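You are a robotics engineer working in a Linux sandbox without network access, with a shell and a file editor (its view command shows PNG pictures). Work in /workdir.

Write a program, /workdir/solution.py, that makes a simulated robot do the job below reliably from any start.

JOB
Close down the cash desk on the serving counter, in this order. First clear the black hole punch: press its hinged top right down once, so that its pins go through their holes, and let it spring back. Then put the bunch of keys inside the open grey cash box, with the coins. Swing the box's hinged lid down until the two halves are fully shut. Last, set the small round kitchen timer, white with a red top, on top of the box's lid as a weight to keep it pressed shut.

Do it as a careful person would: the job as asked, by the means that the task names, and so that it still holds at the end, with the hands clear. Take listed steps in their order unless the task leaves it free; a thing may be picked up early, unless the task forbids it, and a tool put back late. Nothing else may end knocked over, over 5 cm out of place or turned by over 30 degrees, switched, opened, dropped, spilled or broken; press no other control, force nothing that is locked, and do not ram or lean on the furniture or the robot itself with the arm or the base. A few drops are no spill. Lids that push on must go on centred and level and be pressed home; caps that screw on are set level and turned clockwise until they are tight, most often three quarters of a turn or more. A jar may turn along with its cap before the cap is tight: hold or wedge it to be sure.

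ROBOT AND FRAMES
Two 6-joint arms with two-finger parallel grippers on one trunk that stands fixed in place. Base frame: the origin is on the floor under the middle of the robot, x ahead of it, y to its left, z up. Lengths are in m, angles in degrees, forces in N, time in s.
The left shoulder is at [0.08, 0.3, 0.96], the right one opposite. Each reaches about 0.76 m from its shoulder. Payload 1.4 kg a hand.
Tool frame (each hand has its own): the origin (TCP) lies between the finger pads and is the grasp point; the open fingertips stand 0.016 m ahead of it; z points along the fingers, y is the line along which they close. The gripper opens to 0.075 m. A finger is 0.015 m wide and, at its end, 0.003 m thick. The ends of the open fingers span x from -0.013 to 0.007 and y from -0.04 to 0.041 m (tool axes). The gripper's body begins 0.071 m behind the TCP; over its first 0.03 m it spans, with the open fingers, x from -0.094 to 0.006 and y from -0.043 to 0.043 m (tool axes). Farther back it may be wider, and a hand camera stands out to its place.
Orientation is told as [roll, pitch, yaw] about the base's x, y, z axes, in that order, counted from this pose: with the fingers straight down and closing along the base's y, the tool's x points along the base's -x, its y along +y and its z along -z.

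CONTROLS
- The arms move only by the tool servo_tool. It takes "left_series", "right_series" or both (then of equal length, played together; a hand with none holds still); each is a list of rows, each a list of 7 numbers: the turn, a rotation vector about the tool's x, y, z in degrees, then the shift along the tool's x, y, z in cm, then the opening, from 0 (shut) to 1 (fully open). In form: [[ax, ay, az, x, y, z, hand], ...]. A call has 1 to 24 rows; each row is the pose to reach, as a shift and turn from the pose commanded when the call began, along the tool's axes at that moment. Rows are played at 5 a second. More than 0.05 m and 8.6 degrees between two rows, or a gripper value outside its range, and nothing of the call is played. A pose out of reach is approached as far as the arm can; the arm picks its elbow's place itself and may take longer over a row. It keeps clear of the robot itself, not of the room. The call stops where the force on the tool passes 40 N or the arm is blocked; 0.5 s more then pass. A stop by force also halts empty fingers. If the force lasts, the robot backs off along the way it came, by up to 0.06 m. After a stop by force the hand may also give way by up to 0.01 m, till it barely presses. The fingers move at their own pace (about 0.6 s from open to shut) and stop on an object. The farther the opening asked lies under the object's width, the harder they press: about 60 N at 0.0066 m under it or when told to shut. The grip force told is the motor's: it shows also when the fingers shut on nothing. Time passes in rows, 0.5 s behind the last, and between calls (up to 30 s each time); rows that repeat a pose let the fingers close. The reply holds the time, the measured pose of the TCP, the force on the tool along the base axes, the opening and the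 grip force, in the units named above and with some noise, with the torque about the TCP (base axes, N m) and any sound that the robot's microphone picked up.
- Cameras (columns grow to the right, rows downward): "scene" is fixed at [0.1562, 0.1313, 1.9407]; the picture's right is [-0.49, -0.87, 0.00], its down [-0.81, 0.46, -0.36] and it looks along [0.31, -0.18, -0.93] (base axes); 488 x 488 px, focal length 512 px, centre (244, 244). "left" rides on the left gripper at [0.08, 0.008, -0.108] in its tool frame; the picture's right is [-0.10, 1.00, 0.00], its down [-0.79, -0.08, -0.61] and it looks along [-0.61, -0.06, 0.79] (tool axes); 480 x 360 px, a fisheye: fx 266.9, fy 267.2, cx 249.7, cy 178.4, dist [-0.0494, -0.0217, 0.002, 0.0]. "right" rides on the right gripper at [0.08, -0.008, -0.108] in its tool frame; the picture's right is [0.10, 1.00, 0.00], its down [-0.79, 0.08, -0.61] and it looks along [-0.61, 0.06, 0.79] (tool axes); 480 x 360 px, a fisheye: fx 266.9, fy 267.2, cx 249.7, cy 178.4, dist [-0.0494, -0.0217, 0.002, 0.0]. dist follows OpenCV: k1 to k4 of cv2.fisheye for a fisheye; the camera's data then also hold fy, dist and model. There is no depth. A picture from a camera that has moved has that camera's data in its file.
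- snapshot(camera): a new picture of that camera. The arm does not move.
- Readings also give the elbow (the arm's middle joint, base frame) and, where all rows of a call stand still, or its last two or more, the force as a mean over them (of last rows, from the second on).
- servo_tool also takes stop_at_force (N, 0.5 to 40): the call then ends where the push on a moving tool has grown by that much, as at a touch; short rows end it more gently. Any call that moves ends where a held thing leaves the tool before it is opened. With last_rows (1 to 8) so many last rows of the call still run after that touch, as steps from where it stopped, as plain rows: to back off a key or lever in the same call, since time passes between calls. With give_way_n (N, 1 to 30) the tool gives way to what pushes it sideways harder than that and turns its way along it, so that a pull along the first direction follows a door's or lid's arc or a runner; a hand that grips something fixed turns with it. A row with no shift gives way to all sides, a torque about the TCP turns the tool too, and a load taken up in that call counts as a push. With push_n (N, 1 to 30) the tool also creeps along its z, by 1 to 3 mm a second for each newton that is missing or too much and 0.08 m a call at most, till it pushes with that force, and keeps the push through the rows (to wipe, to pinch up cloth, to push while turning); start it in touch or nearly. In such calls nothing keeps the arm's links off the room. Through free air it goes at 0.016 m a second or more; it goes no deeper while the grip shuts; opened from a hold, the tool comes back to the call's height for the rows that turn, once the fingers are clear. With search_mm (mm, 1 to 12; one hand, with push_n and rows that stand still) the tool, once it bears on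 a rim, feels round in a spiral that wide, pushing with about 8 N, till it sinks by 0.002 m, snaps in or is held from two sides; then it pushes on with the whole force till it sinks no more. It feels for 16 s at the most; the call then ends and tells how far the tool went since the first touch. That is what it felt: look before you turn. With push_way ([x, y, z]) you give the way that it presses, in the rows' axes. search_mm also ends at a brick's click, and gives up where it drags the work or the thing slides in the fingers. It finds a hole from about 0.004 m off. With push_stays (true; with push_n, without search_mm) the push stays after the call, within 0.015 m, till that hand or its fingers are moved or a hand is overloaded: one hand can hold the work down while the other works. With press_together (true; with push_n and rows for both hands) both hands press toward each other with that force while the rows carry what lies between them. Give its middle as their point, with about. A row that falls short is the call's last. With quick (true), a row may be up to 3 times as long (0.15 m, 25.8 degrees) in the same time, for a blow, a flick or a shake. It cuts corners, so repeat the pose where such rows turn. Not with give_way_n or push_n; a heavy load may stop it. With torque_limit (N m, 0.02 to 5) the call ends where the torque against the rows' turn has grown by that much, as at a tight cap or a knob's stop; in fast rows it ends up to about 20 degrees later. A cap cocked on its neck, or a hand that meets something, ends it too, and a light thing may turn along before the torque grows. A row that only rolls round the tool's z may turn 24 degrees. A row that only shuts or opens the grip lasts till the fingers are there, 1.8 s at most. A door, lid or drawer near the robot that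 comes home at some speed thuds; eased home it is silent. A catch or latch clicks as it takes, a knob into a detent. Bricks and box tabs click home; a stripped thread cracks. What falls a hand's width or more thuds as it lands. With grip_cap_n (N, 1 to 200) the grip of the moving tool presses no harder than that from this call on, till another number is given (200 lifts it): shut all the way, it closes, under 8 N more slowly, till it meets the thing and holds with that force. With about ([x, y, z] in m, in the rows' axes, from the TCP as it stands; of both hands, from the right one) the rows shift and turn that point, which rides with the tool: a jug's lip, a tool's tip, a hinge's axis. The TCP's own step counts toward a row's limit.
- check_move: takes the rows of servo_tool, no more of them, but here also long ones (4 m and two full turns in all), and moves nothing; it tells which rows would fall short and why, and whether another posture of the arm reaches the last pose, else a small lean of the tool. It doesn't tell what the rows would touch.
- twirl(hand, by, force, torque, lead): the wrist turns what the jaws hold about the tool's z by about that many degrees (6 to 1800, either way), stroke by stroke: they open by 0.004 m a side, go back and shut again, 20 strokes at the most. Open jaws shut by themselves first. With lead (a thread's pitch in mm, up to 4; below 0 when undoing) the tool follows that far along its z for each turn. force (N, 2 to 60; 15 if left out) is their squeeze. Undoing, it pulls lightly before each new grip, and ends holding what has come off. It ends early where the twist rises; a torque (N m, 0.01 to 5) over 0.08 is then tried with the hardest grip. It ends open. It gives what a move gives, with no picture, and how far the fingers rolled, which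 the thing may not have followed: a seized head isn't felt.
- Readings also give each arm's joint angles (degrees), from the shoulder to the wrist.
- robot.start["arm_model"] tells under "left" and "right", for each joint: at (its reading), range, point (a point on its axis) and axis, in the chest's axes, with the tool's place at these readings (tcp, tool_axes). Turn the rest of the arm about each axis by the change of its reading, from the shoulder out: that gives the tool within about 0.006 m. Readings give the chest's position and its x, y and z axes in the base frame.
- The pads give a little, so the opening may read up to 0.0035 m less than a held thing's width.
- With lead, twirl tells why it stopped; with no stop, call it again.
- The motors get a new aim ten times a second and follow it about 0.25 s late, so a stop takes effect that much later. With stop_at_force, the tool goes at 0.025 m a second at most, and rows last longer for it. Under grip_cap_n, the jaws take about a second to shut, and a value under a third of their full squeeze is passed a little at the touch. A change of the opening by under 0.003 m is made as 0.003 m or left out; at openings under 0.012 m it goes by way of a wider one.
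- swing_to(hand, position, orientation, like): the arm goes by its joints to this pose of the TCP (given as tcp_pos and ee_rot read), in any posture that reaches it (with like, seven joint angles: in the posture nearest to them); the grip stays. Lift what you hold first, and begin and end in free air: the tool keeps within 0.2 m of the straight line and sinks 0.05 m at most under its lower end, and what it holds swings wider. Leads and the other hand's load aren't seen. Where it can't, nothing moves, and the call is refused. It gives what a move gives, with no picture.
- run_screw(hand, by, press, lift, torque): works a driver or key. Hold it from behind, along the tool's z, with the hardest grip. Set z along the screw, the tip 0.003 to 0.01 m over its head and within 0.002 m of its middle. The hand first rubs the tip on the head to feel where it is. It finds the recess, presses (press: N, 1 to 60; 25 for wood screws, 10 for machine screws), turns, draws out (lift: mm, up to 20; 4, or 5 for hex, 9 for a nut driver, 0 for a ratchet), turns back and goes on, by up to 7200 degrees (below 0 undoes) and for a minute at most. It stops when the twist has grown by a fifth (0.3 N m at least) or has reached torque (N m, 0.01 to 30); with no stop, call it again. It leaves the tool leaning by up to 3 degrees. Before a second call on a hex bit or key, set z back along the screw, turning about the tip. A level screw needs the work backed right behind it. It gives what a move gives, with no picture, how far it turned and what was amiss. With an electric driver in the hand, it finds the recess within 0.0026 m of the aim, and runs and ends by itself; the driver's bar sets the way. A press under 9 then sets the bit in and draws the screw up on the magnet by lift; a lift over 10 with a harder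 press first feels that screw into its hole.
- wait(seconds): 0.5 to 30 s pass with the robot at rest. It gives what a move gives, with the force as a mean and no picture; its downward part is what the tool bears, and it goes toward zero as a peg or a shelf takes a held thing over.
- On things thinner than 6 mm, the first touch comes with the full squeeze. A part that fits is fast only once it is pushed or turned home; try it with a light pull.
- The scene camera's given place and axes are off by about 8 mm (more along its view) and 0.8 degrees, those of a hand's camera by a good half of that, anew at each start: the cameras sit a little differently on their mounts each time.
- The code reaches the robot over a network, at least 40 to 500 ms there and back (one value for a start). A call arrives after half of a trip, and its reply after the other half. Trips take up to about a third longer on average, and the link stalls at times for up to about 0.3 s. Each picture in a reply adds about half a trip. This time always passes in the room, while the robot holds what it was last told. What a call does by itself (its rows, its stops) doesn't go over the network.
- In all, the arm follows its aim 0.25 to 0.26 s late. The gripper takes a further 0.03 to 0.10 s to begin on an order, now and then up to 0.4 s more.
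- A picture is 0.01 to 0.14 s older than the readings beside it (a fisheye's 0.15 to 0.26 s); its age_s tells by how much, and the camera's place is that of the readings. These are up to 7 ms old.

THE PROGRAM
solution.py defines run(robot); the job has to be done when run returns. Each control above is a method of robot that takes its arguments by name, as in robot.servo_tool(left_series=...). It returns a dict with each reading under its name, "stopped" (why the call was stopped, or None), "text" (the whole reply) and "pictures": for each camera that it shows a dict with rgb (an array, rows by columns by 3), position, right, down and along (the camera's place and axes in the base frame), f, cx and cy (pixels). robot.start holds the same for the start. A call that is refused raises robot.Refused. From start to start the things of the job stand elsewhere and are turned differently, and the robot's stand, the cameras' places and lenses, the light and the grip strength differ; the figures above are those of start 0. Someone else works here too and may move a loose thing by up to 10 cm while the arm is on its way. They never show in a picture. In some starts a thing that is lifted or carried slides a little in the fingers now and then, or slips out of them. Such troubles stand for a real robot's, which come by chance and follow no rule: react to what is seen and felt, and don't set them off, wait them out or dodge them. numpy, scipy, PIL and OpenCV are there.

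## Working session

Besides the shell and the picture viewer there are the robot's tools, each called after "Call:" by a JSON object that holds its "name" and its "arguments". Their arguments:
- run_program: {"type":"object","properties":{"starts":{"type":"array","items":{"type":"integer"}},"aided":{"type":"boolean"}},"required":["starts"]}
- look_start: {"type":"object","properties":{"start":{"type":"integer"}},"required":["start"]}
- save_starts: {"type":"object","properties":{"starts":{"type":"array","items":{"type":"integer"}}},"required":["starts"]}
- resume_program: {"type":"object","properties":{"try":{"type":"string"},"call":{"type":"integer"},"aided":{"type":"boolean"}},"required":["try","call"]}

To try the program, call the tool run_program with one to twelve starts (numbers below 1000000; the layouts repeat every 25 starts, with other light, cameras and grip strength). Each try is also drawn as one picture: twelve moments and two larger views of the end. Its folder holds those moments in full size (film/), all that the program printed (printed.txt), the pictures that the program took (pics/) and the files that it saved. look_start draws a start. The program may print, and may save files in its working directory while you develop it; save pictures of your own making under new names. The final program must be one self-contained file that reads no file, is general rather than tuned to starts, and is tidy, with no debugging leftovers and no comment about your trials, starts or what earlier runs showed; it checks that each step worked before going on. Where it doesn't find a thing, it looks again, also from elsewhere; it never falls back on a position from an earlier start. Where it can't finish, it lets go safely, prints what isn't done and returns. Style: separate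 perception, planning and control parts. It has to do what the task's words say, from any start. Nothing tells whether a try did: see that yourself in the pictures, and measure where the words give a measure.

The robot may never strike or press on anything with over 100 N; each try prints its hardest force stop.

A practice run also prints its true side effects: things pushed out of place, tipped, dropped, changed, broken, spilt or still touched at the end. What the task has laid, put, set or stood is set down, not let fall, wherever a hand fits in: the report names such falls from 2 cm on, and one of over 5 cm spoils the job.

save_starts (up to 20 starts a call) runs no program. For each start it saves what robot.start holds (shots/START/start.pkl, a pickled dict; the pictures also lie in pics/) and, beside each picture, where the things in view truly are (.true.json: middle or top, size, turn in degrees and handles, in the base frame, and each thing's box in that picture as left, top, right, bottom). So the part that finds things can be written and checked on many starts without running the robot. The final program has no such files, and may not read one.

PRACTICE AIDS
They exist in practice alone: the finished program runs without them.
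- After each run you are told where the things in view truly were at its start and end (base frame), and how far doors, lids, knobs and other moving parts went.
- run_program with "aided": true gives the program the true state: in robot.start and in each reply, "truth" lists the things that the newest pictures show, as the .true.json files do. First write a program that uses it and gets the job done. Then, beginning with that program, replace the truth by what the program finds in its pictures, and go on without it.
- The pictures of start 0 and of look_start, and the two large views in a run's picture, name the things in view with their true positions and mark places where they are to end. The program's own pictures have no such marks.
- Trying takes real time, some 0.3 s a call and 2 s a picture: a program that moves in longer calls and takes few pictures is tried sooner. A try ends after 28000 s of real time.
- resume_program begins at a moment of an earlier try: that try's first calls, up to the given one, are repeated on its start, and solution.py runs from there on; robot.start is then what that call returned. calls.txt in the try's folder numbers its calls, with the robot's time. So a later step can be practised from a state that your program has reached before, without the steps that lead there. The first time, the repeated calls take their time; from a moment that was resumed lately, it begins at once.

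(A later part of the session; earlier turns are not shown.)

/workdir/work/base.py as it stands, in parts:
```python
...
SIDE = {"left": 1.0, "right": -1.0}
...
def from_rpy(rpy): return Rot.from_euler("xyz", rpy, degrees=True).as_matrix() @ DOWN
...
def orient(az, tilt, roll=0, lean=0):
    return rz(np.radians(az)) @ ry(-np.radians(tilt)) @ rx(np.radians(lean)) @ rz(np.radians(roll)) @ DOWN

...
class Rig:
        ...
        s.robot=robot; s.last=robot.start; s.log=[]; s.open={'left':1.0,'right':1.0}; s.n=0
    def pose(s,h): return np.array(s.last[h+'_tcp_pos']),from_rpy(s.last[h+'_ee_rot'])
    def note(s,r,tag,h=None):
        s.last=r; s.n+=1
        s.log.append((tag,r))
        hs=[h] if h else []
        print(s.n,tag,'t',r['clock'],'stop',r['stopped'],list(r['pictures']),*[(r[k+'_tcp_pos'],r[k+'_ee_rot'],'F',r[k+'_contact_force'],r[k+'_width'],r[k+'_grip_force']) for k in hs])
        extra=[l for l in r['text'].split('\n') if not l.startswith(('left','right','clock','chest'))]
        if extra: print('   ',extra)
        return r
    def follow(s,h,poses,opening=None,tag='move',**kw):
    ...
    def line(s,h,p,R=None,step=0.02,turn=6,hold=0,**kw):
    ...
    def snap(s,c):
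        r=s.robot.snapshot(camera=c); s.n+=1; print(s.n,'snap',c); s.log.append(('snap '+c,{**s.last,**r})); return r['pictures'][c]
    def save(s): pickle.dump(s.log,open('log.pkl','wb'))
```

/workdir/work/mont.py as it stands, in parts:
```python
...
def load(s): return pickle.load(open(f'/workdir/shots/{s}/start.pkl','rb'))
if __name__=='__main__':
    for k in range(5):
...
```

Call:
{"name": "run_program", "arguments": {"starts": [0], "aided": true}}

```text
start 0: the program ran to its end; ended at 51 s after 43 calls; force stops 0; side effects: none; picture: runs/004_start0/film.png
truly, at the start (base frame, m): hole punch lever middle [0.51, 0.26, 0.938], turned to -0.0 degrees (shut 0.0, open 16.0); bunch of keys middle [0.481, -0.286, 0.883], turned 82.0 degrees; cash box top [0.507, -0.05, 0.884], turned -93.0 degrees; cash box lid middle [0.637, -0.056, 1.014], turned to 105.0 degrees (shut 0.0, open 105.0); kitchen timer middle [0.489, 0.132, 0.897], turned -92.0 degrees; hole punch middle [0.52, 0.26, 0.899], turned -90.0 degrees; coin middle [0.484, -0.126, 0.885], turned -109.0 degrees; dial middle [0.489, 0.132, 0.928], turned to 0.0 degrees (shut 0.0, open 355.0); coin middle [0.483, -0.076, 0.885], turned -69.0 degrees; coin middle [0.534, -0.124, 0.885], turned 91.0 degrees; coin middle [0.533, -0.074, 0.885], turned 131.0 degrees; cash box middle [0.507, -0.05, 0.906], turned -93.0 degrees; coin middle [0.481, -0.026, 0.885], turned -29.0 degrees; coin middle [0.48, 0.024, 0.885], turned 11.0 degrees; card reader cancel key middle [0.64, -0.411, 0.905], slid to -0.0 (shut 0.0, open 0.002); coin middle [0.53, 0.026, 0.885], turned -149.0 degrees
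truly, at the end (base frame, m): hole punch lever middle [0.51, 0.26, 0.938], turned to -0.0 degrees (shut 0.0, open 16.0); bunch of keys middle [0.481, -0.286, 0.883], turned 82.0 degrees; cash box top [0.507, -0.05, 0.884], turned -93.0 degrees; cash box lid middle [0.637, -0.056, 1.014], turned to 105.0 degrees (shut 0.0, open 105.0); kitchen timer middle [0.489, 0.132, 0.897], turned -92.0 degrees; dial middle [0.489, 0.132, 0.928], turned to 0.0 degrees (shut 0.0, open 355.0); cash box middle [0.507, -0.05, 0.906], turned -93.0 degrees; coin middle [0.483, -0.076, 0.885], turned -69.0 degrees; coin middle [0.481, -0.026, 0.885], turned -29.0 degrees; coin middle [0.484, -0.126, 0.885], turned -109.0 degrees; coin middle [0.48, 0.024, 0.885], turned 11.0 degrees; coin middle [0.533, -0.074, 0.885], turned 131.0 degrees; coin middle [0.531, -0.024, 0.885], turned 171.0 degrees; coin middle [0.534, -0.124, 0.885], turned 91.0 degrees; coin middle [0.53, 0.026, 0.885], turned -149.0 degrees; hole punch middle [0.52, 0.26, 0.899], turned -90.0 degrees
truly, parts that move: hole punch lever turns from 0 (shut) to 16 (open) degrees: -0 at the start, -0 to -0 on the way, -0 at the end; cash box lid turns from 0 (shut) to 105 (open) degrees: 105 at the start, 105 to 105 on the way, 105 at the end; dial turns from 0 (shut) to 355 (open) degrees: 0 at the start, 0 to 0 on the way, 0 at the end; card reader cancel key slides from 0 (shut) to 2 (open) mm: -0 at the start, -0 to -0 on the way, -0 at the end; card reader enter key slides from 0 (shut) to 2 (open) mm: -0 at the start, -0 to -0 on the way, -0 at the end; butter lid turns from 0 (shut) to 95 (open) degrees: -0 at the start, -0 to -0 on the way, -0 at the end; card reader five key slides from 0 (shut) to 2 (open)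 mm: -0 at the start, -0 to -0 on the way, -0 at the end; coffee machine switch turns from -7 (shut) to 7 (open) degrees: -7 at the start, -7 to -7 on the way, -7 at the end
5, 0.0)
3 snap scene
4 move t 6.9 stop None [] ([0.459, 0.2622, 1.0572], [-0.4, -25.8, 0.1], 'F', [-8.3, 1.5, -5.4], 0.075, 0.1)
5 snap left
6 move t 8.5 stop None [] ([0.4585, 0.2586, 0.9925], [0.1, -20.6, 0.3], 'F', [-3.7, 1.4, 0.0], 0.075, 0.1)
7 snap left
8 move t 9.8 stop None [] ([0.4214, 0.2623, 0.9442], [0.4, -18.8, -0.1], 'F', [5.4, 0.3, 0.5], 0.075, 0.0)
9 snap left
10 move t 11.6 stop None [] ([0.4599, 0.3086, 0.9998], [-0.1, -21.1, 0.3], 'F', [-5.9, -0.4, -3.5], 0.075, 0.0)
11 move t 14.6 stop None [] ([0.4992, 0.3669, 0.9607], [18.4, -6.5, -71.2], 'F', [-5.1, -1.3, -1.6], 0.075, 0.1)
12 snap left
13 move t 17.7 stop None [] ([0.4604, 0.313, 1.0093], [-0.2, -19.1, -0.5], 'F', [3.1, 0.7, 0.6], 0.075, 0.0)
14 move t 20.3 stop None [] ([0.4474, 0.1301, 1.0277], [0.2, -21.3, -20.1], 'F', [-5.9, 3.3, -4.9], 0.075, 0.1)
15 snap left
16 move t 21.9 stop None [] ([0.4417, 0.1325, 0.9513], [0.0, -23.7, -19.8], 'F', [7.4, -4.3, 1.1], 0.075, 0.1)
17 snap left
18 move t 23.6 stop None [] ([0.3867, 0.1313, 1.0272], [0.4, -40.3, -39.5], 'F', [4.7, -1.2, 2.8], 0.075, 0.0)
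19 snap left
20 move t 26.4 stop None [] ([0.4801, -0.2859, 1.0397], [0.1, -21.0, 0.1], 'F', [-9.6, -1.6, -5.1], 0.075, 0.0)
21 snap right
22 move t 27.9 stop None [] ([0.4809, -0.2856, 0.963], [0.0, -9.8, -0.1], 'F', [-9.5, -0.7, -2.9], 0.075, 0.1)
23 snap right
24 move t 29.4 stop None [] ([0.4832, -0.2862, 0.9263], [-0.1, -5.6, -0.2], 'F', [2.4, 0.8, 0.7], 0.075, 0.1)
25 snap right
26 move t 31.3 stop None [] ([0.4829, -0.286, 1.032], [0.3, -23.6, -0.1], 'F', [8.5, 0.1, 4.0], 0.075, 0.1)
27 move t 34.7 stop None [] ([0.549, -0.2981, 1.0534], [-40.8, -20.2, 87.7], 'F', [4.7, 0.1, 1.9], 0.075, 0.1)
28 snap right
29 move t 36.3 stop None [] ([0.6155, -0.2714, 1.0554], [-54.9, -8.9, 94.2], 'F', [-5.5, -1.3, -0.8], 0.075, 0.0)
30 snap right
31 move t 39.7 stop None [] ([0.4572, -0.3001, 1.0948], [-1.6, -45.0, 21.5], 'F', [2.9, 0.6, 0.9], 0.075, 0.1)
32 move t 41.3 stop None [] ([0.3609, 0.1394, 1.118], [-0.4, -59.8, -59.9], 'F', [-3.7, -1.1, -4.3], 0.075, 0.1)
33 move t 44.5 stop None [] ([0.4141, -0.063, 1.1348], [0.7, -70.2, 34.3], 'F', [1.3, -0.2, 0.4], 0.075, 0.1)
34 snap left
35 snap right
36 snap scene
37 move t 48.8 stop None [] ([0.4232, -0.057, 1.1277], [-69.6, -0.4, 125.0], 'F', [2.0, 0.1, 1.5], 0.075, 0.2)
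38 snap left
39 snap scene
40 move t 50.7 stop None [] ([0.4202, -0.0594, 1.1303], [-70.2, -0.1, 124.9], 'F', [2.2, 2.5, 1.1], 0.0, 40.3)
41 snap left
42 snap right
43 snap scene
```

```bash
cd /workdir; ls runs/004_start0 runs/004_start0/pics | tr '\n' ' '; cat > work/sheet.py <<'E'
import sys,cv2,numpy as np,glob,os
def sheet(files,out,cols=3,w=600,flip=True):
    ims=[]
    for f in files:
        im=cv2.imread(f)
        if flip and 'scene' not in f and 'pics/' in f: im=im[::-1,::-1].copy()
        h=int(w*0.75)
        s=min(w/im.shape[1],h/im.shape[0]) if any('scene' not in x for x in files) else w/im.shape[1]
        if all('scene' in x for x in files): h=w
        im=cv2.resize(im,None,fx=s,fy=s,interpolation=cv2.INTER_CUBIC if s>1 else cv2.INTER_AREA)
        c=np.zeros((h,w,3),np.uint8); c[:im.shape[0],:im.shape[1]]=im[:h,:w]
        cv2.putText(c,os.path.basename(f)[:-4],(3,16),0,0.55,(0,255,0),1)
        ims.append(c)
    while len(ims)%cols: ims.append(0*ims[0])
    cv2.imwrite(out,np.vstack([np.hstack(ims[i:i+cols]) for i in range(0,len(ims),cols)]))
if __name__=='__main__':
    d=glob.glob(f'/workdir/runs/{int(sys.argv[1]):03d}_*')[0]
    cols=int(sys.argv[2]); w=int(sys.argv[3])
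    fs=sorted(glob.glob(d+'/pics/*.png'))
    if len(sys.argv)>4:
        if sys.argv[4].isdigit(): fs=[f for n in sys.argv[4:] for f in fs if int(os.path.basename(f).split('_')[0])==int(n)]
        else: fs=[f for f in fs if any(k in os.path.basename(f) for k in sys.argv[4:])]
    sheet(fs,'/workdir/work/a.png',cols,w)
E
python3 work/sheet.py 4 3 600 5 7 9 12 15 17 19 28 30
```

```text
runs/004_start0: calls.txt film film.png log.pkl pics printed.txt solution.py  runs/004_start0/pics: 000_left.json 000_left.png 000_right.json 000_right.png 000_scene.json 000_scene.png 003_scene.json 003_scene.png 005_left.json 005_left.png 007_left.json 007_left.png 010_left.json 010_left.png 013_left.json 013_left.png 017_left.json 017_left.png 019_left.json 019_left.png 022_left.json 022_left.png 024_right.json 024_right.png 026_right.json 026_right.png 029_right.json 029_right.png 033_right.json 033_right.png 035_right.json 035_right.png 040_left.json 040_left.png 041_right.json 041_right.png 042_scene.json 042_scene.png 044_left.json 044_left.png 045_scene.json 045_scene.png 047_left.json 047_left.png 048_right.json 048_right.png 049_scene.json 049_scene.png 
```

View /workdir/work/a.png

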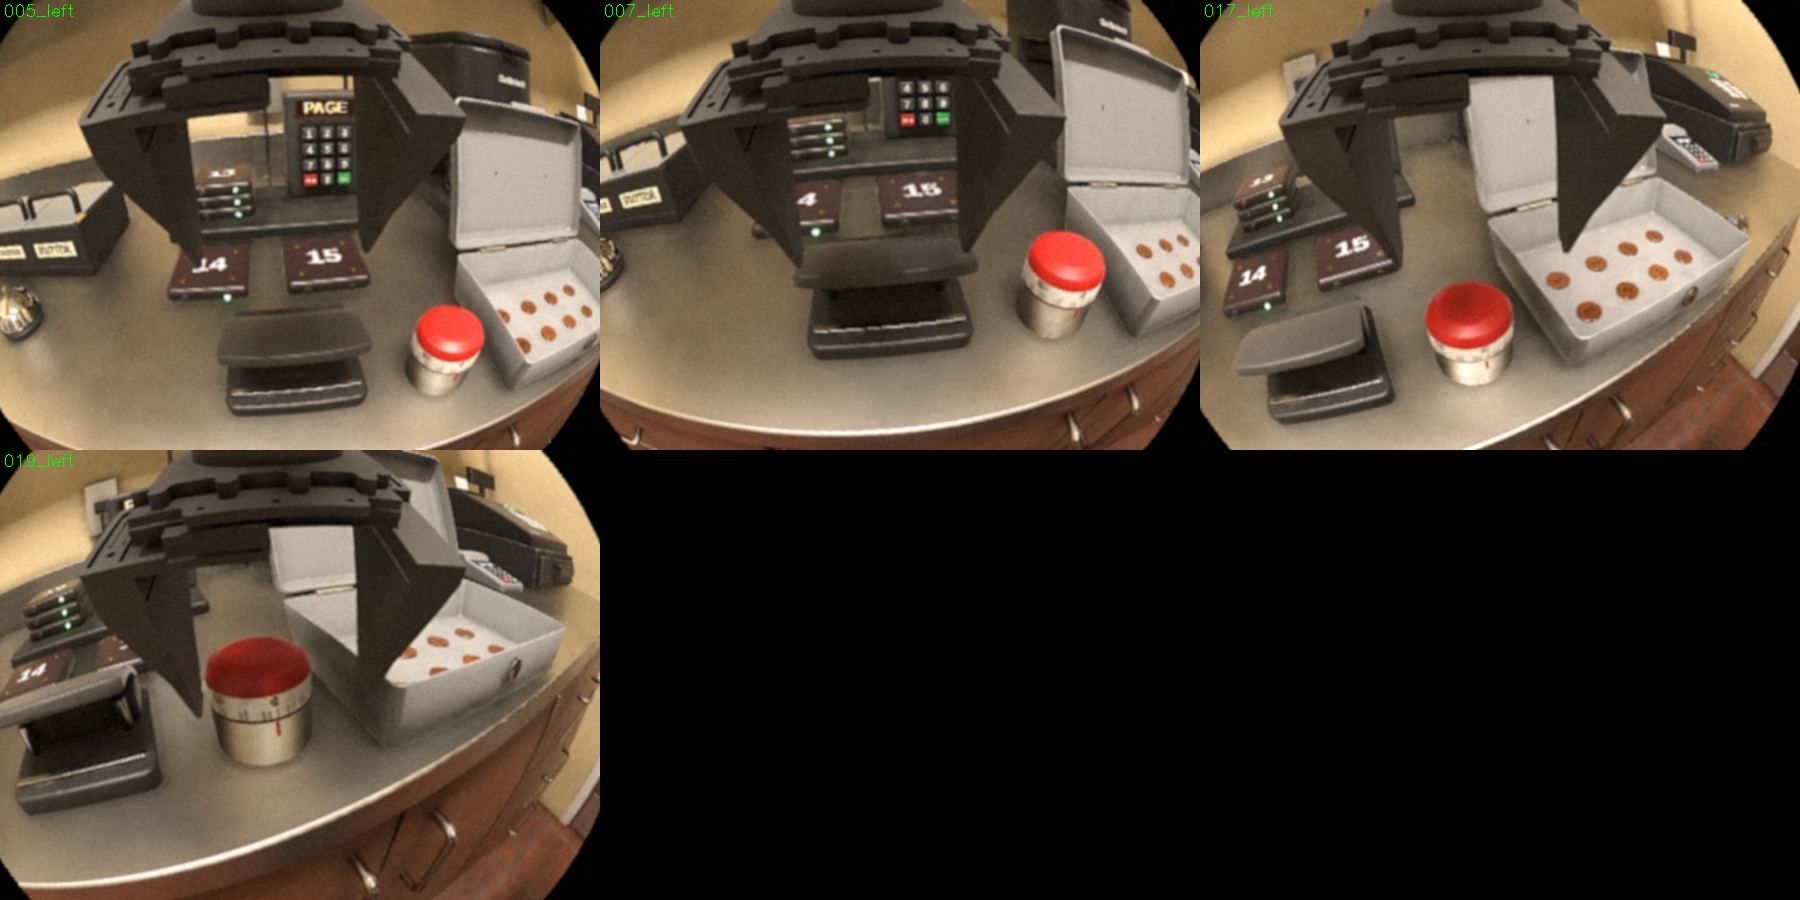

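```bash
cd /workdir; python3 work/sheet.py 4 3 600 13 24 26 29 33 35 40 44 47
```

```text
(no output)
```

View /workdir/work/a.png

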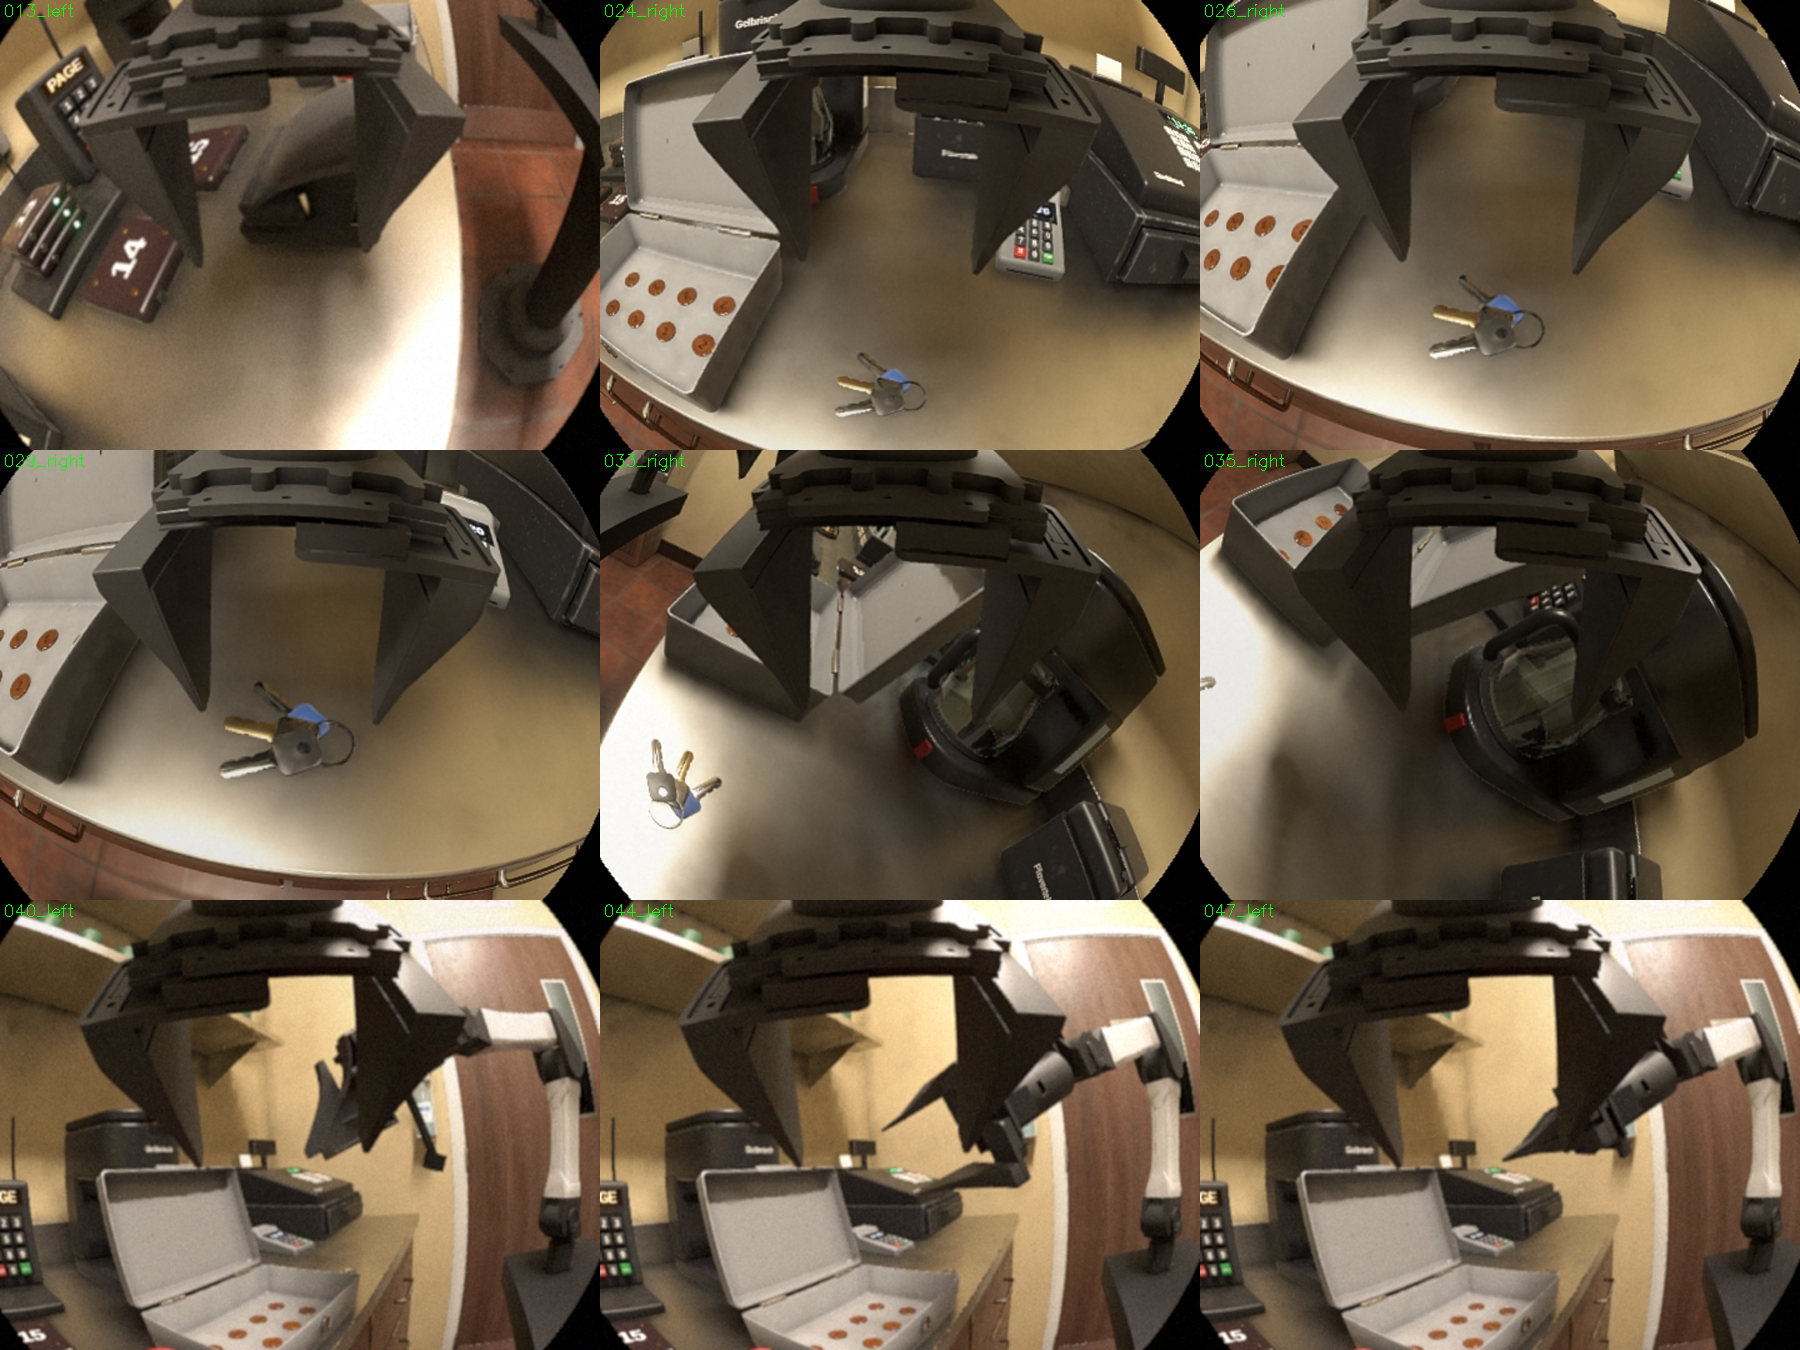

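```bash
cd /workdir; cat > work/cam.py <<'E'
import numpy as np, cv2
class Camera:
    def __init__(s,pic):
        s.rgb=pic['rgb']; s.p=np.array(pic['position'],float)
        U,_,V=np.linalg.svd(np.array([pic['right'],pic['down'],pic['along']],float).T); s.R=U@V
        s.f=np.array([pic['f'],pic.get('fy',pic['f'])]); s.c=np.array([pic['cx'],pic['cy']])
        s.k=np.array(pic['dist']) if pic.get('model')=='fisheye' else None
    def project(s,P):
        v=(np.asarray(P,float)-s.p)@s.R
        if s.k is None: return v[...,:2]/v[...,2:]*s.f+s.c
        r=np.hypot(v[...,0],v[...,1])+1e-12; t=np.minimum(np.arctan2(r,v[...,2]),1.45); t2=t*t
        d=t*(1+t2*(s.k[0]+t2*(s.k[1]+t2*(s.k[2]+t2*s.k[3]))))
        return v[...,:2]*(d/r)[...,None]*s.f+s.c
    def ray(s,uv):
        m=(np.asarray(uv,float)-s.c)/s.f
        if s.k is None: v=np.concatenate([m,np.ones_like(m[...,:1])],-1)
        else:
            d=np.hypot(m[...,0],m[...,1])+1e-12; t=d.copy()
            for _ in range(12):
                t2=t*t; t=np.minimum(d/(1+t2*(s.k[0]+t2*(s.k[1]+t2*(s.k[2]+t2*s.k[3])))),1.5)
            v=np.concatenate([m*(np.sin(t)/d)[...,None],np.cos(t)[...,None]],-1)
        v=v@s.R.T
        return v/np.linalg.norm(v,axis=-1,keepdims=True)
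    def onz(s,uv,z):
        v=s.ray(uv); return s.p+v*((z-s.p[2])/v[...,2])[...,None]
    def patch(s,o,a,b,n,m):
        P=np.asarray(o)+np.arange(n)[None,:,None]*np.asarray(a)+np.arange(m)[:,None,None]*np.asarray(b)
        uv=s.project(P).astype(np.float32)
        return cv2.remap(s.rgb,uv[...,0],uv[...,1],cv2.INTER_CUBIC)
E
python3 - <<'E'
import sys; sys.path.insert(0,'/workdir/work')
from base import *; from cam import *
L=pickle.load(open('/workdir/runs/004_start0/log.pkl','rb'))
out=[]
def view(i,c,h,ax,off=0):
    r=L[i-1][1]; C=Camera(r['pictures'][c]); p=np.array(r[h+'_tcp_pos']); R=from_rpy(r[h+'_ee_rot'])
    s=0.0005
    o=p+R[:,ax]*(-0.15)+R[:,2]*(-0.27)+R[:,1-ax]*off
    im=C.patch(o,R[:,ax]*s,R[:,2]*s,600,640)
    im=(255*(im/255.)**0.6).astype(np.uint8)
    for k in range(0,640,40):
        im[k+20:k+21,:12]=(0,255,0); cv2.putText(im,str(k//2-260),(14,k+24),0,0.35,(0,255,0),1)
    for k in range(20,600,40):
        im[:12,k]=(0,255,0); cv2.putText(im,str(k//2-150),(k-10,24),0,0.35,(0,255,0),1)
    im[540,::4]=(255,0,0); im[::4,300]=(255,0,0)
    return im
out=[view(39,'scene','right',0),view(43,'scene','right',0),view(36,'scene','right',1)]
cv2.imwrite('/workdir/work/a.png',np.hstack(out)[...,::-1])
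E
```

```text
(no output)
```

View /workdir/work/a.png

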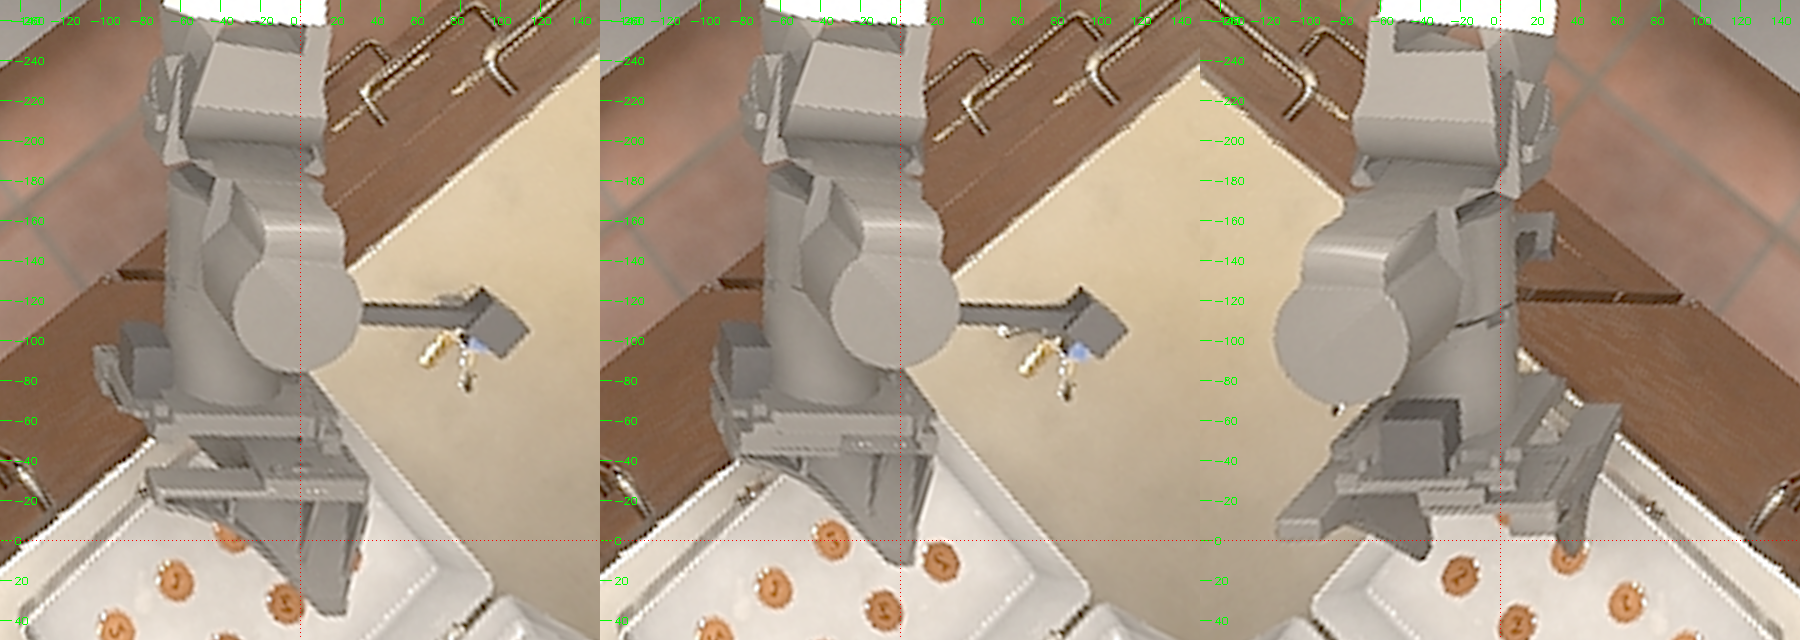

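```bash
cd /workdir; python3 - <<'E'
import pickle
L=pickle.load(open('/workdir/runs/004_start0/log.pkl','rb'))
print(L[3][1].keys()); print(L[3][1].get('truth')); print(L[4][1]['truth'][:2])
E
cat runs/004_start0/calls.txt | head -5 | cut -c1-200
cat > work/e2.py <<'E'
def truth(r):
    o={}
    for t in r.get('truth',[]):
        if 'centre' in t: o[t['name']]=t
    return o
def run(robot):
    g=Rig(robot)
    T=truth(robot.start)
    def st(names,c='scene'):
        g.snap(c); t=truth(g.log[-1][1]); print('   ',[(n,t[n].get('now'),t[n]['centre'],t[n].get('yaw'),t[n].get('tilt')) for n in names if n in t])
    for h in SIDE:
        p,R=g.pose(h)
        g.line(h,p+[-0.03,0,0.12],orient(0,15),opening=0)
    H=np.array(T['hole punch lever']['handles'][0])
    R=orient(0,12)
    tip=lambda P,R: np.array(P)-0.016*R[:,2]
    g.line('left',tip(H+(0.003,0,0.03),R),R)
    g.line('left',tip(H+(0.003,0,0.012),R),R); g.snap('left')
    for k in range(10):
        p,R=g.pose('left')
        r=g.follow('left',[(p+(0,0,-0.003),R)]+[(p+(0,0,-0.006),R)]*3)
        st(['hole punch lever','hole punch'],'left')
        if r['stopped']: break
    g.line('left',tip(H+(-0.1,0.03,0.1),R),R)
    lid=T['cash box lid']; pv=np.array(lid['pivot']); ax=np.array(lid['axis']); b=np.cross(ax,[0,0,1.]); b/=np.linalg.norm(b)
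    def P(a,d,n):
        a=np.radians(a); return pv+d*(-b*np.cos(a)+np.array([0,0,np.sin(a)]))+n*(b*np.sin(a)+np.array([0,0,np.cos(a)]))
    R=orient(35,50)
    g.line('right',(0.28,-0.27,1.07),orient(10,40))
    g.line('right',tip(P(115,0.14,0.04),R),R); g.snap('right')
    for a in (108,103,98,92,85,78,70,60,50,40,30,20,10,3,-2):
        g.line('right',tip(P(a,0.14,0.04),R),R,step=0.008,hold=2)
        st(['cash box lid','cash box'])
    p,R=g.pose('right')
    g.line('right',p+(-0.08,0,0.08),R); g.snap('right')
    g.line('right',p+(-0.15,-0.08,0.05),R); g.snap('right'); g.snap('scene')
    g.save()
E
sed -i "s/print(s.n,tag,'t',r\['clock'\],'stop',r\['stopped'\],list(r\['pictures'\]),/print(s.n,tag,r['stopped'] or '',/; s/print(s.n,'snap',c); //" work/base.py
cat work/base.py work/e2.py > solution.py
```

```text
dict_keys(['stopped', 'text', 'clock', 'left_tcp_pos', 'left_ee_rot', 'left_contact_force', 'left_wrist_torque', 'left_width', 'left_grip_force', 'left_joint angles', 'left_elbow', 'right_tcp_pos', 'right_ee_rot', 'right_contact_force', 'right_wrist_torque', 'right_width', 'right_grip_force', 'right_joint angles', 'right_elbow', "left joints allow a turn about the tool's z of", 'chest position', 'chest axes', 'truth', 'pictures'])
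[{'name': 'hole punch lever', 'centre': [0.51, 0.26, 0.938], 'handles': [[0.483, 0.26, 0.952]], 'moves': 'turns', 'axis': [0.0, -1.0, 0.0], 'pivot': [0.549, 0.26, 0.914], 'now': -0.0, 'shut_open': [0.0, 16.0]}, {'name': 'bunch of keys', 'centre': [0.481, -0.286, 0.883], 'size': [0.07, 0.064, 0.007], 'yaw': 82.0, 'tilt': 0, 'foot_top_z': [0.88, 0.887]}, {'name': 'cash box', 'top': [0.507, -0.05, 0.884], 'size': [0.229, 0.147], 'yaw': -93.0}, {'name': 'cash box lid', 'centre': [0.637, -0.056, 1.014], 'handles': [[0.643, -0.057, 1.1]], 'moves': 'turns', 'axis': [0.05, 1.0, 0.0], 'pivot': [0.593, -0.054, 0.934], 'now': 105.0, 'shut_open': [0.0, 105.0]}, {'name': 'kitchen timer', 'centre': [0.489, 0.132, 0.897], 'size': [0.062, 0.062, 0.034], 'yaw': -92.0, 'tilt': 0, 'foot_top_z': [0.88, 0.914]}, {'name': 'hole punch', 'centre': [0.52, 0.26, 0.899], 'size': [0.115, 0.105, 0.038], 'yaw': -90.0, 'tilt': 0, 'foot_top_z': [0.88, 0.918]}, {'name': 'dial', 'centre': [0.489, 0.132, 0.928], 'moves': 'turns', 'axis': [0.0, 0.0, -1.0], 'pivot': [0.489, 0.132, 0.919], 'now': 0.0, 'shut_open': [0.0, 355.0]}, {'name': 'guest pager', 'centre': [0.67, 0.21, 0.89], 'size': [0.1, 0.1, 0.02], 'yaw': -90.0, 'tilt': 0, 'foot_top_z': [0.88, 0.9]}, {'name': 'guest pager', 'centre': [0.67, 0.35, 0.89], 'size': [0.1, 0.1, 0.02], 'yaw': -90.0, 'tilt': 0, 'foot_top_z': [0.88, 0.9]}, {'name': 'coin', 'centre': [0.484, -0.126, 0.885], 'size': [0.024, 0.024, 0.002], 'yaw': -109.0, 'tilt': 0, 'foot_top_z': [0.884, 0.886]}, {'name': 'coin', 'centre': [0.48, 0.024, 0.885], 'size': [0.024, 0.024, 0.002], 'yaw': 11.0, 'tilt': 0, 'foot_top_z': [0.884, 0.886]}, {'name': 'coin', 'centre': [0.53, 0.026, 0.885], 'size': [0.024, 0.024, 0.002], 'yaw': -149.0, 'tilt': 0, 'foot_top_z': [0.884, 0.886]}, {'name': 'coin',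 'centre': [0.483, -0.076, 0.885], 'size': [0.024, 0.024, 0.002], 'yaw': -69.0, 'tilt': 0, 'foot_top_z': [0.884, 0.886]}, {'name': 'coin', 'centre': [0.534, -0.124, 0.885], 'size': [0.024, 0.024, 0.002], 'yaw': 91.0, 'tilt': 0, 'foot_top_z': [0.884, 0.886]}, {'name': 'coin', 'centre': [0.481, -0.026, 0.885], 'size': [0.024, 0.024, 0.002], 'yaw': -29.0, 'tilt': 0, 'foot_top_z': [0.884, 0.886]}, {'name': 'coin', 'centre': [0.531, -0.024, 0.885], 'size': [0.024, 0.024, 0.002], 'yaw': 171.0, 'tilt': 0, 'foot_top_z': [0.884, 0.886]}]
[{'name': 'hole punch lever', 'centre': [0.51, 0.26, 0.938], 'handles': [[0.483, 0.26, 0.952]], 'moves': 'turns', 'axis': [0.0, -1.0, 0.0], 'pivot': [0.549, 0.26, 0.914], 'now': -0.0, 'shut_open': [0.0, 16.0]}, {'name': 'bunch of keys', 'centre': [0.481, -0.286, 0.883], 'size': [0.07, 0.064, 0.007], 'yaw': 82.0, 'tilt': 0, 'foot_top_z': [0.88, 0.887]}]
1 2.2 s servo_tool
2 4.2 s servo_tool
3 4.3 s snapshot
4 6.9 s servo_tool
5 7.0 s snapshot
```

Call:
{"name": "run_program", "arguments": {"starts": [14], "aided": true}}

```text
start 14: the program ran to its end; ended at 73 s after 64 calls; force stops 0; side effects: none; picture: runs/005_start14/film.png
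truly, at the start (base frame, m): hole punch lever middle [0.51, 0.21, 0.938], turned to -0.0 degrees (shut 0.0, open 16.0); bunch of keys middle [0.599, -0.328, 0.883], turned 54.0 degrees; cash box top [0.528, -0.107, 0.884], turned 96.0 degrees; cash box lid middle [0.399, -0.121, 1.014], turned to 105.0 degrees (shut 0.0, open 105.0); kitchen timer middle [0.453, 0.093, 0.897], turned -64.0 degrees; hole punch middle [0.52, 0.21, 0.899], turned -90.0 degrees; coin middle [0.517, -0.185, 0.885], turned 40.0 degrees; dial middle [0.453, 0.093, 0.928], turned to 0.0 degrees (shut 0.0, open 355.0); coin middle [0.508, -0.136, 0.885], turned 0.0 degrees; coin middle [0.566, -0.176, 0.885], turned -160.0 degrees; coin middle [0.499, -0.087, 0.885], turned -40.0 degrees; cash box middle [0.528, -0.107, 0.906], turned 96.0 degrees; coin middle [0.557, -0.127, 0.885], turned 160.0 degrees; coin middle [0.49, -0.038, 0.885], turned -80.0 degrees; coin middle [0.548, -0.078, 0.885], turned 120.0 degrees; coin middle [0.539, -0.029, 0.885], turned 80.0 degrees
truly, at the end (base frame, m): hole punch lever middle [0.51, 0.21, 0.938], turned to -0.0 degrees (shut 0.0, open 16.0); bunch of keys middle [0.599, -0.328, 0.883], turned 54.0 degrees; cash box top [0.528, -0.107, 0.884], turned 96.0 degrees; cash box lid middle [0.53, -0.107, 0.956], turned to -0.0 degrees (shut 0.0, open 105.0); kitchen timer middle [0.453, 0.093, 0.897], turned -64.0 degrees; coin middle [0.517, -0.185, 0.885], turned 40.0 degrees; coin middle [0.508, -0.136, 0.885], turned 0.0 degrees; dial middle [0.453, 0.093, 0.928], turned to 0.0 degrees (shut 0.0, open 355.0); hole punch middle [0.52, 0.21, 0.899], turned -90.0 degrees; cash box middle [0.528, -0.107, 0.906], turned 96.0 degrees; coin middle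 [0.499, -0.087, 0.885], turned -40.0 degrees; coin middle [0.566, -0.176, 0.885], turned -160.0 degrees; coin middle [0.557, -0.127, 0.885], turned 160.0 degrees; coin middle [0.548, -0.078, 0.885], turned 120.0 degrees; guest pager middle [0.67, 0.3, 0.89], turned -90.0 degrees; guest pager middle [0.67, 0.16, 0.89], turned -90.0 degrees
truly, parts that move: hole punch lever turns from 0 (shut) to 16 (open) degrees: -0 at the start, -0 to 14.4 on the way, -0 at the end; cash box lid turns from 0 (shut) to 105 (open) degrees: 105 at the start, -0 to 105 on the way, -0 at the end; dial turns from 0 (shut) to 355 (open) degrees: 0 at the start, 0 to 0 on the way, 0 at the end; coffee machine switch turns from -7 (shut) to 7 (open) degrees: -7 at the start, -7 to -7 on the way, -7 at the end
([0.4059, -0.1264, 1.0893], [-0.4, -50.0, 34.9], 'F', [-4.0, 0.2, -2.3], 0.0, 39.7)
    [('cash box lid', 89.7, [0.421, -0.118, 1.023], None, None), ('cash box', None, [0.528, -0.107, 0.907], 96.0, 0)]
40 move  ([0.4226, -0.1256, 1.0909], [0.0, -50.6, 35.1], 'F', [-2.2, -1.1, -2.1], 0.0, 39.0)
    [('cash box lid', 83.7, [0.43, -0.117, 1.025], None, None), ('cash box', None, [0.528, -0.107, 0.907], 96.0, 0)]
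42 move  ([0.444, -0.1191, 1.0919], [-0.4, -50.5, 35.5], 'F', [-3.4, -0.8, -2.3], 0.0, 39.0)
    [('cash box lid', 75.8, [0.443, -0.116, 1.025], None, None), ('cash box', None, [0.528, -0.107, 0.906], 96.0, 0)]
44 move  ([0.4666, -0.1209, 1.0845], [-0.1, -49.9, 34.8], 'F', [-2.6, -1.6, -2.2], 0.0, 39.8)
    ['heard: click']
    [('cash box lid', -0.0, [0.53, -0.107, 0.956], None, None), ('cash box', None, [0.528, -0.107, 0.906], 96.0, 0)]
46 move  ([0.4912, -0.1156, 1.0781], [-0.4, -49.9, 34.8], 'F', [-4.3, -0.7, -2.6], 0.0, 38.9)
    [('cash box lid', -0.0, [0.53, -0.107, 0.956], None, None), ('cash box', None, [0.528, -0.107, 0.906], 96.0, 0)]
48 move  ([0.5122, -0.114, 1.0663], [0.0, -50.2, 35.1], 'F', [-4.9, -1.1, -1.7], 0.0, 39.3)
    [('cash box lid', -0.0, [0.53, -0.107, 0.956], None, None), ('cash box', None, [0.528, -0.107, 0.906], 96.0, 0)]
50 move  ([0.5324, -0.112, 1.0496], [0.1, -50.3, 35.1], 'F', [-4.5, -1.0, -0.8], 0.0, 39.2)
    [('cash box lid', -0.0, [0.53, -0.107, 0.956], None, None), ('cash box', None, [0.528, -0.107, 0.906], 96.0, 0)]
52 move  ([0.5495, -0.1097, 1.0309], [0.2, -49.7, 34.9], 'F', [-3.9, -1.5, -1.2], 0.0, 39.2)
    [('cash box lid', -0.0, [0.53, -0.107, 0.956], None, None), ('cash box', None, [0.528, -0.107, 0.906], 96.0, 0)]
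54 move  ([0.5653, -0.1072, 1.0143], [-0.2, -50.6, 35.2], 'F', [-0.3, 0.8, 2.0], 0.0, 39.3)
    [('cash box lid', -0.0, [0.53, -0.107, 0.956], None, None), ('cash box', None, [0.528, -0.107, 0.906], 96.0, 0)]
56 move  ([0.5696, -0.1085, 0.9913], [-0.1, -50.3, 35.1], 'F', [1.5, 0.3, 2.5], 0.0, 39.0)
    [('cash box lid', -0.0, [0.53, -0.107, 0.956], None, None), ('cash box', None, [0.528, -0.107, 0.906], 96.0, 0)]
58 move  ([0.5723, -0.1079, 0.9794], [-0.1, -50.3, 35.0], 'F', [-0.4, 0.7, 1.5], 0.0, 39.7)
    [('cash box lid', -0.0, [0.53, -0.107, 0.956], None, None), ('cash box', None, [0.528, -0.107, 0.906], 96.0, 0)]
60 move  ([0.4975, -0.1064, 1.0516], [-0.4, -50.0, 35.6], 'F', [4.9, 0.1, 2.8], 0.0, 39.5)
62 move  ([0.4198, -0.1889, 1.032], [0.4, -49.8, 34.4], 'F', [2.2, 0.7, 0.7], 0.0, 38.9)
```

```bash
cd /workdir; head -42 runs/005_start14/printed.txt | cut -c1-170; python3 work/sheet.py 5 3 560 $(ls runs/005_start14/pics/*.png | sed 's/.*\///; s/_.*//' | awk '{print $1+0}' | sed -n '4p;14p;15p;31p;32p;33p')
```

```text
1 move  ([0.2771, 0.3002, 1.0028], [-0.1, -14.3, 0.0], 'F', [3.0, -1.6, 1.1], 0.0, 37.6)
2 move  ([0.2759, -0.3026, 1.002], [-0.2, -14.6, 0.2], 'F', [-2.8, -0.6, -4.3], 0.0, 38.9)
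3 move  ([0.4823, 0.2104, 1.0036], [-0.4, -13.0, 0.0], 'F', [-10.1, 1.6, -6.2], 0.0, 38.1)
4 move  ([0.4829, 0.2111, 0.9812], [0.2, -11.6, 0.0], 'F', [-3.9, 0.7, -1.0], 0.0, 37.5)
6 move  ([0.4841, 0.2111, 0.9731], [0.2, -11.3, 0.0], 'F', [5.3, -0.8, 3.6], 0.0, 37.4)
    [('hole punch lever', 0.2, [0.51, 0.21, 0.938], None, None), ('hole punch', None, [0.52, 0.21, 0.899], -90.0, 0)]
8 move  ([0.484, 0.2113, 0.9727], [0.1, -11.9, 0.1], 'F', [5.3, -1.2, 5.9], 0.0, 38.2)
    [('hole punch lever', 0.4, [0.509, 0.21, 0.938], None, None), ('hole punch', None, [0.52, 0.21, 0.899], -90.0, 0)]
10 move  ([0.483, 0.2115, 0.9705], [0.0, -12.1, 0.1], 'F', [3.2, 0.6, 6.1], 0.0, 37.2)
    [('hole punch lever', 2.0, [0.509, 0.21, 0.937], None, None), ('hole punch', None, [0.52, 0.21, 0.899], -90.0, 0)]
12 move  ([0.482, 0.2112, 0.9679], [0.0, -12.2, 0.1], 'F', [3.9, -1.0, 7.5], 0.0, 37.7)
    [('hole punch lever', 3.6, [0.508, 0.21, 0.935], None, None), ('hole punch', None, [0.52, 0.21, 0.899], -90.0, 0)]
14 move  ([0.4809, 0.2111, 0.9652], [0.0, -12.3, 0.1], 'F', [3.2, -0.3, 9.7], 0.0, 37.8)
    [('hole punch lever', 5.5, [0.508, 0.21, 0.934], None, None), ('hole punch', None, [0.52, 0.21, 0.899], -90.0, 0)]
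16 move  ([0.4799, 0.2115, 0.9626], [-0.1, -12.3, 0.1], 'F', [3.3, -0.4, 10.5], 0.0, 37.6)
    [('hole punch lever', 7.4, [0.507, 0.21, 0.933], None, None), ('hole punch', None, [0.52, 0.21, 0.899], -90.0, 0)]
18 move  ([0.4791, 0.212, 0.9595], [-0.2, -12.4, 0.1], 'F', [3.3, -1.2, 11.6], 0.0, 37.5)
    [('hole punch lever', 9.5, [0.506, 0.21, 0.931], None, None), ('hole punch', None, [0.52, 0.21, 0.899], -90.0, 0)]
20 move  ([0.4787, 0.2115, 0.9588], [-0.3, -12.8, 0.1], 'F', [0.8, 0.5, 11.6], 0.0, 38.4)
    [('hole punch lever', 10.0, [0.506, 0.21, 0.931], None, None), ('hole punch', None, [0.52, 0.21, 0.899], -90.0, 0)]
22 move  ([0.4775, 0.2114, 0.9553], [-0.3, -12.8, 0.1], 'F', [1.2, 0.4, 13.7], 0.0, 37.9)
    [('hole punch lever', 12.1, [0.505, 0.21, 0.929], None, None), ('hole punch', None, [0.52, 0.21, 0.899], -90.0, 0)]
24 move  ([0.4766, 0.2116, 0.952], [-0.3, -12.9, 0.1], 'F', [-0.1, -0.1, 15.0], 0.0, 37.6)
    [('hole punch lever', 14.4, [0.505, 0.21, 0.927], None, None), ('hole punch', None, [0.52, 0.21, 0.899], -90.0, 0)]
26 move  ([0.3901, 0.2369, 1.0309], [0.3, -10.9, 0.2], 'F', [2.7, -1.4, 0.0], 0.0, 37.8)
27 move  ([0.2778, -0.2706, 1.0724], [0.1, -40.0, 9.6], 'F', [1.0, -1.3, 1.8], 0.0, 38.8)
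28 move  ([0.3369, -0.1354, 1.0531], [0.1, -49.5, 34.6], 'F', [0.8, -2.1, 1.7], 0.0, 39.5)
30 move  ([0.3511, -0.1278, 1.064], [-0.2, -50.7, 35.5], 'F', [-1.9, -0.6, -3.2], 0.0, 39.4)
    [('cash box lid', 105.0, [0.399, -0.121, 1.014], None, None), ('cash box', None, [0.528, -0.107, 0.906], 96.0, 0)]
32 move  ([0.3618, -0.1314, 1.0719], [-0.1, -50.2, 35.2], 'F', [-2.5, -0.4, -2.6], 0.0, 39.4)
    [('cash box lid', 105.0, [0.399, -0.121, 1.014], None, None), ('cash box', None, [0.528, -0.107, 0.906], 96.0, 0)]
34 move  ([0.3674, -0.1296, 1.0741], [0.9, -49.0, 34.8], 'F', [-3.8, -0.4, -3.1], 0.0, 39.9)
    [('cash box lid', 104.5, [0.399, -0.121, 1.014], None, None), ('cash box', None, [0.528, -0.107, 0.907], 96.0, 0)]
36 move  ([0.3863, -0.1284, 1.0819], [0.4, -49.3, 34.8], 'F', [-3.5, -1.5, -2.6], 0.0, 39.2)
    [('cash box lid', 97.2, [0.41, -0.12, 1.019], None, None), ('cash box', None, [0.528, -0.107, 0.907], 96.0, 0)]
38 move  ([0.4059, -0.1264, 1.0893], [-0.4, -50.0, 34.9], 'F', [-4.0, 0.2, -2.3], 0.0, 39.7)
    [('cash box lid', 89.7, [0.421, -0.118, 1.023], None, None), ('cash box', None, [0.528, -0.107, 0.907], 96.0, 0)]
40 move  ([0.4226, -0.1256, 1.0909], [0.0, -50.6, 35.1], 'F', [-2.2, -1.1, -2.1], 0.0, 39.0)
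    [('cash box lid', 83.7, [0.43, -0.117, 1.025], None, None), ('cash box', None, [0.528, -0.107, 0.907], 96.0, 0)]
42 move  ([0.444, -0.1191, 1.0919], [-0.4, -50.5, 35.5], 'F', [-3.4, -0.8, -2.3], 0.0, 39.0)
    [('cash box lid', 75.8, [0.443, -0.116, 1.025], None, None), ('cash box', None, [0.528, -0.107, 0.906], 96.0, 0)]
44 move  ([0.4666, -0.1209, 1.0845], [-0.1, -49.9, 34.8], 'F', [-2.6, -1.6, -2.2], 0.0, 39.8)
```

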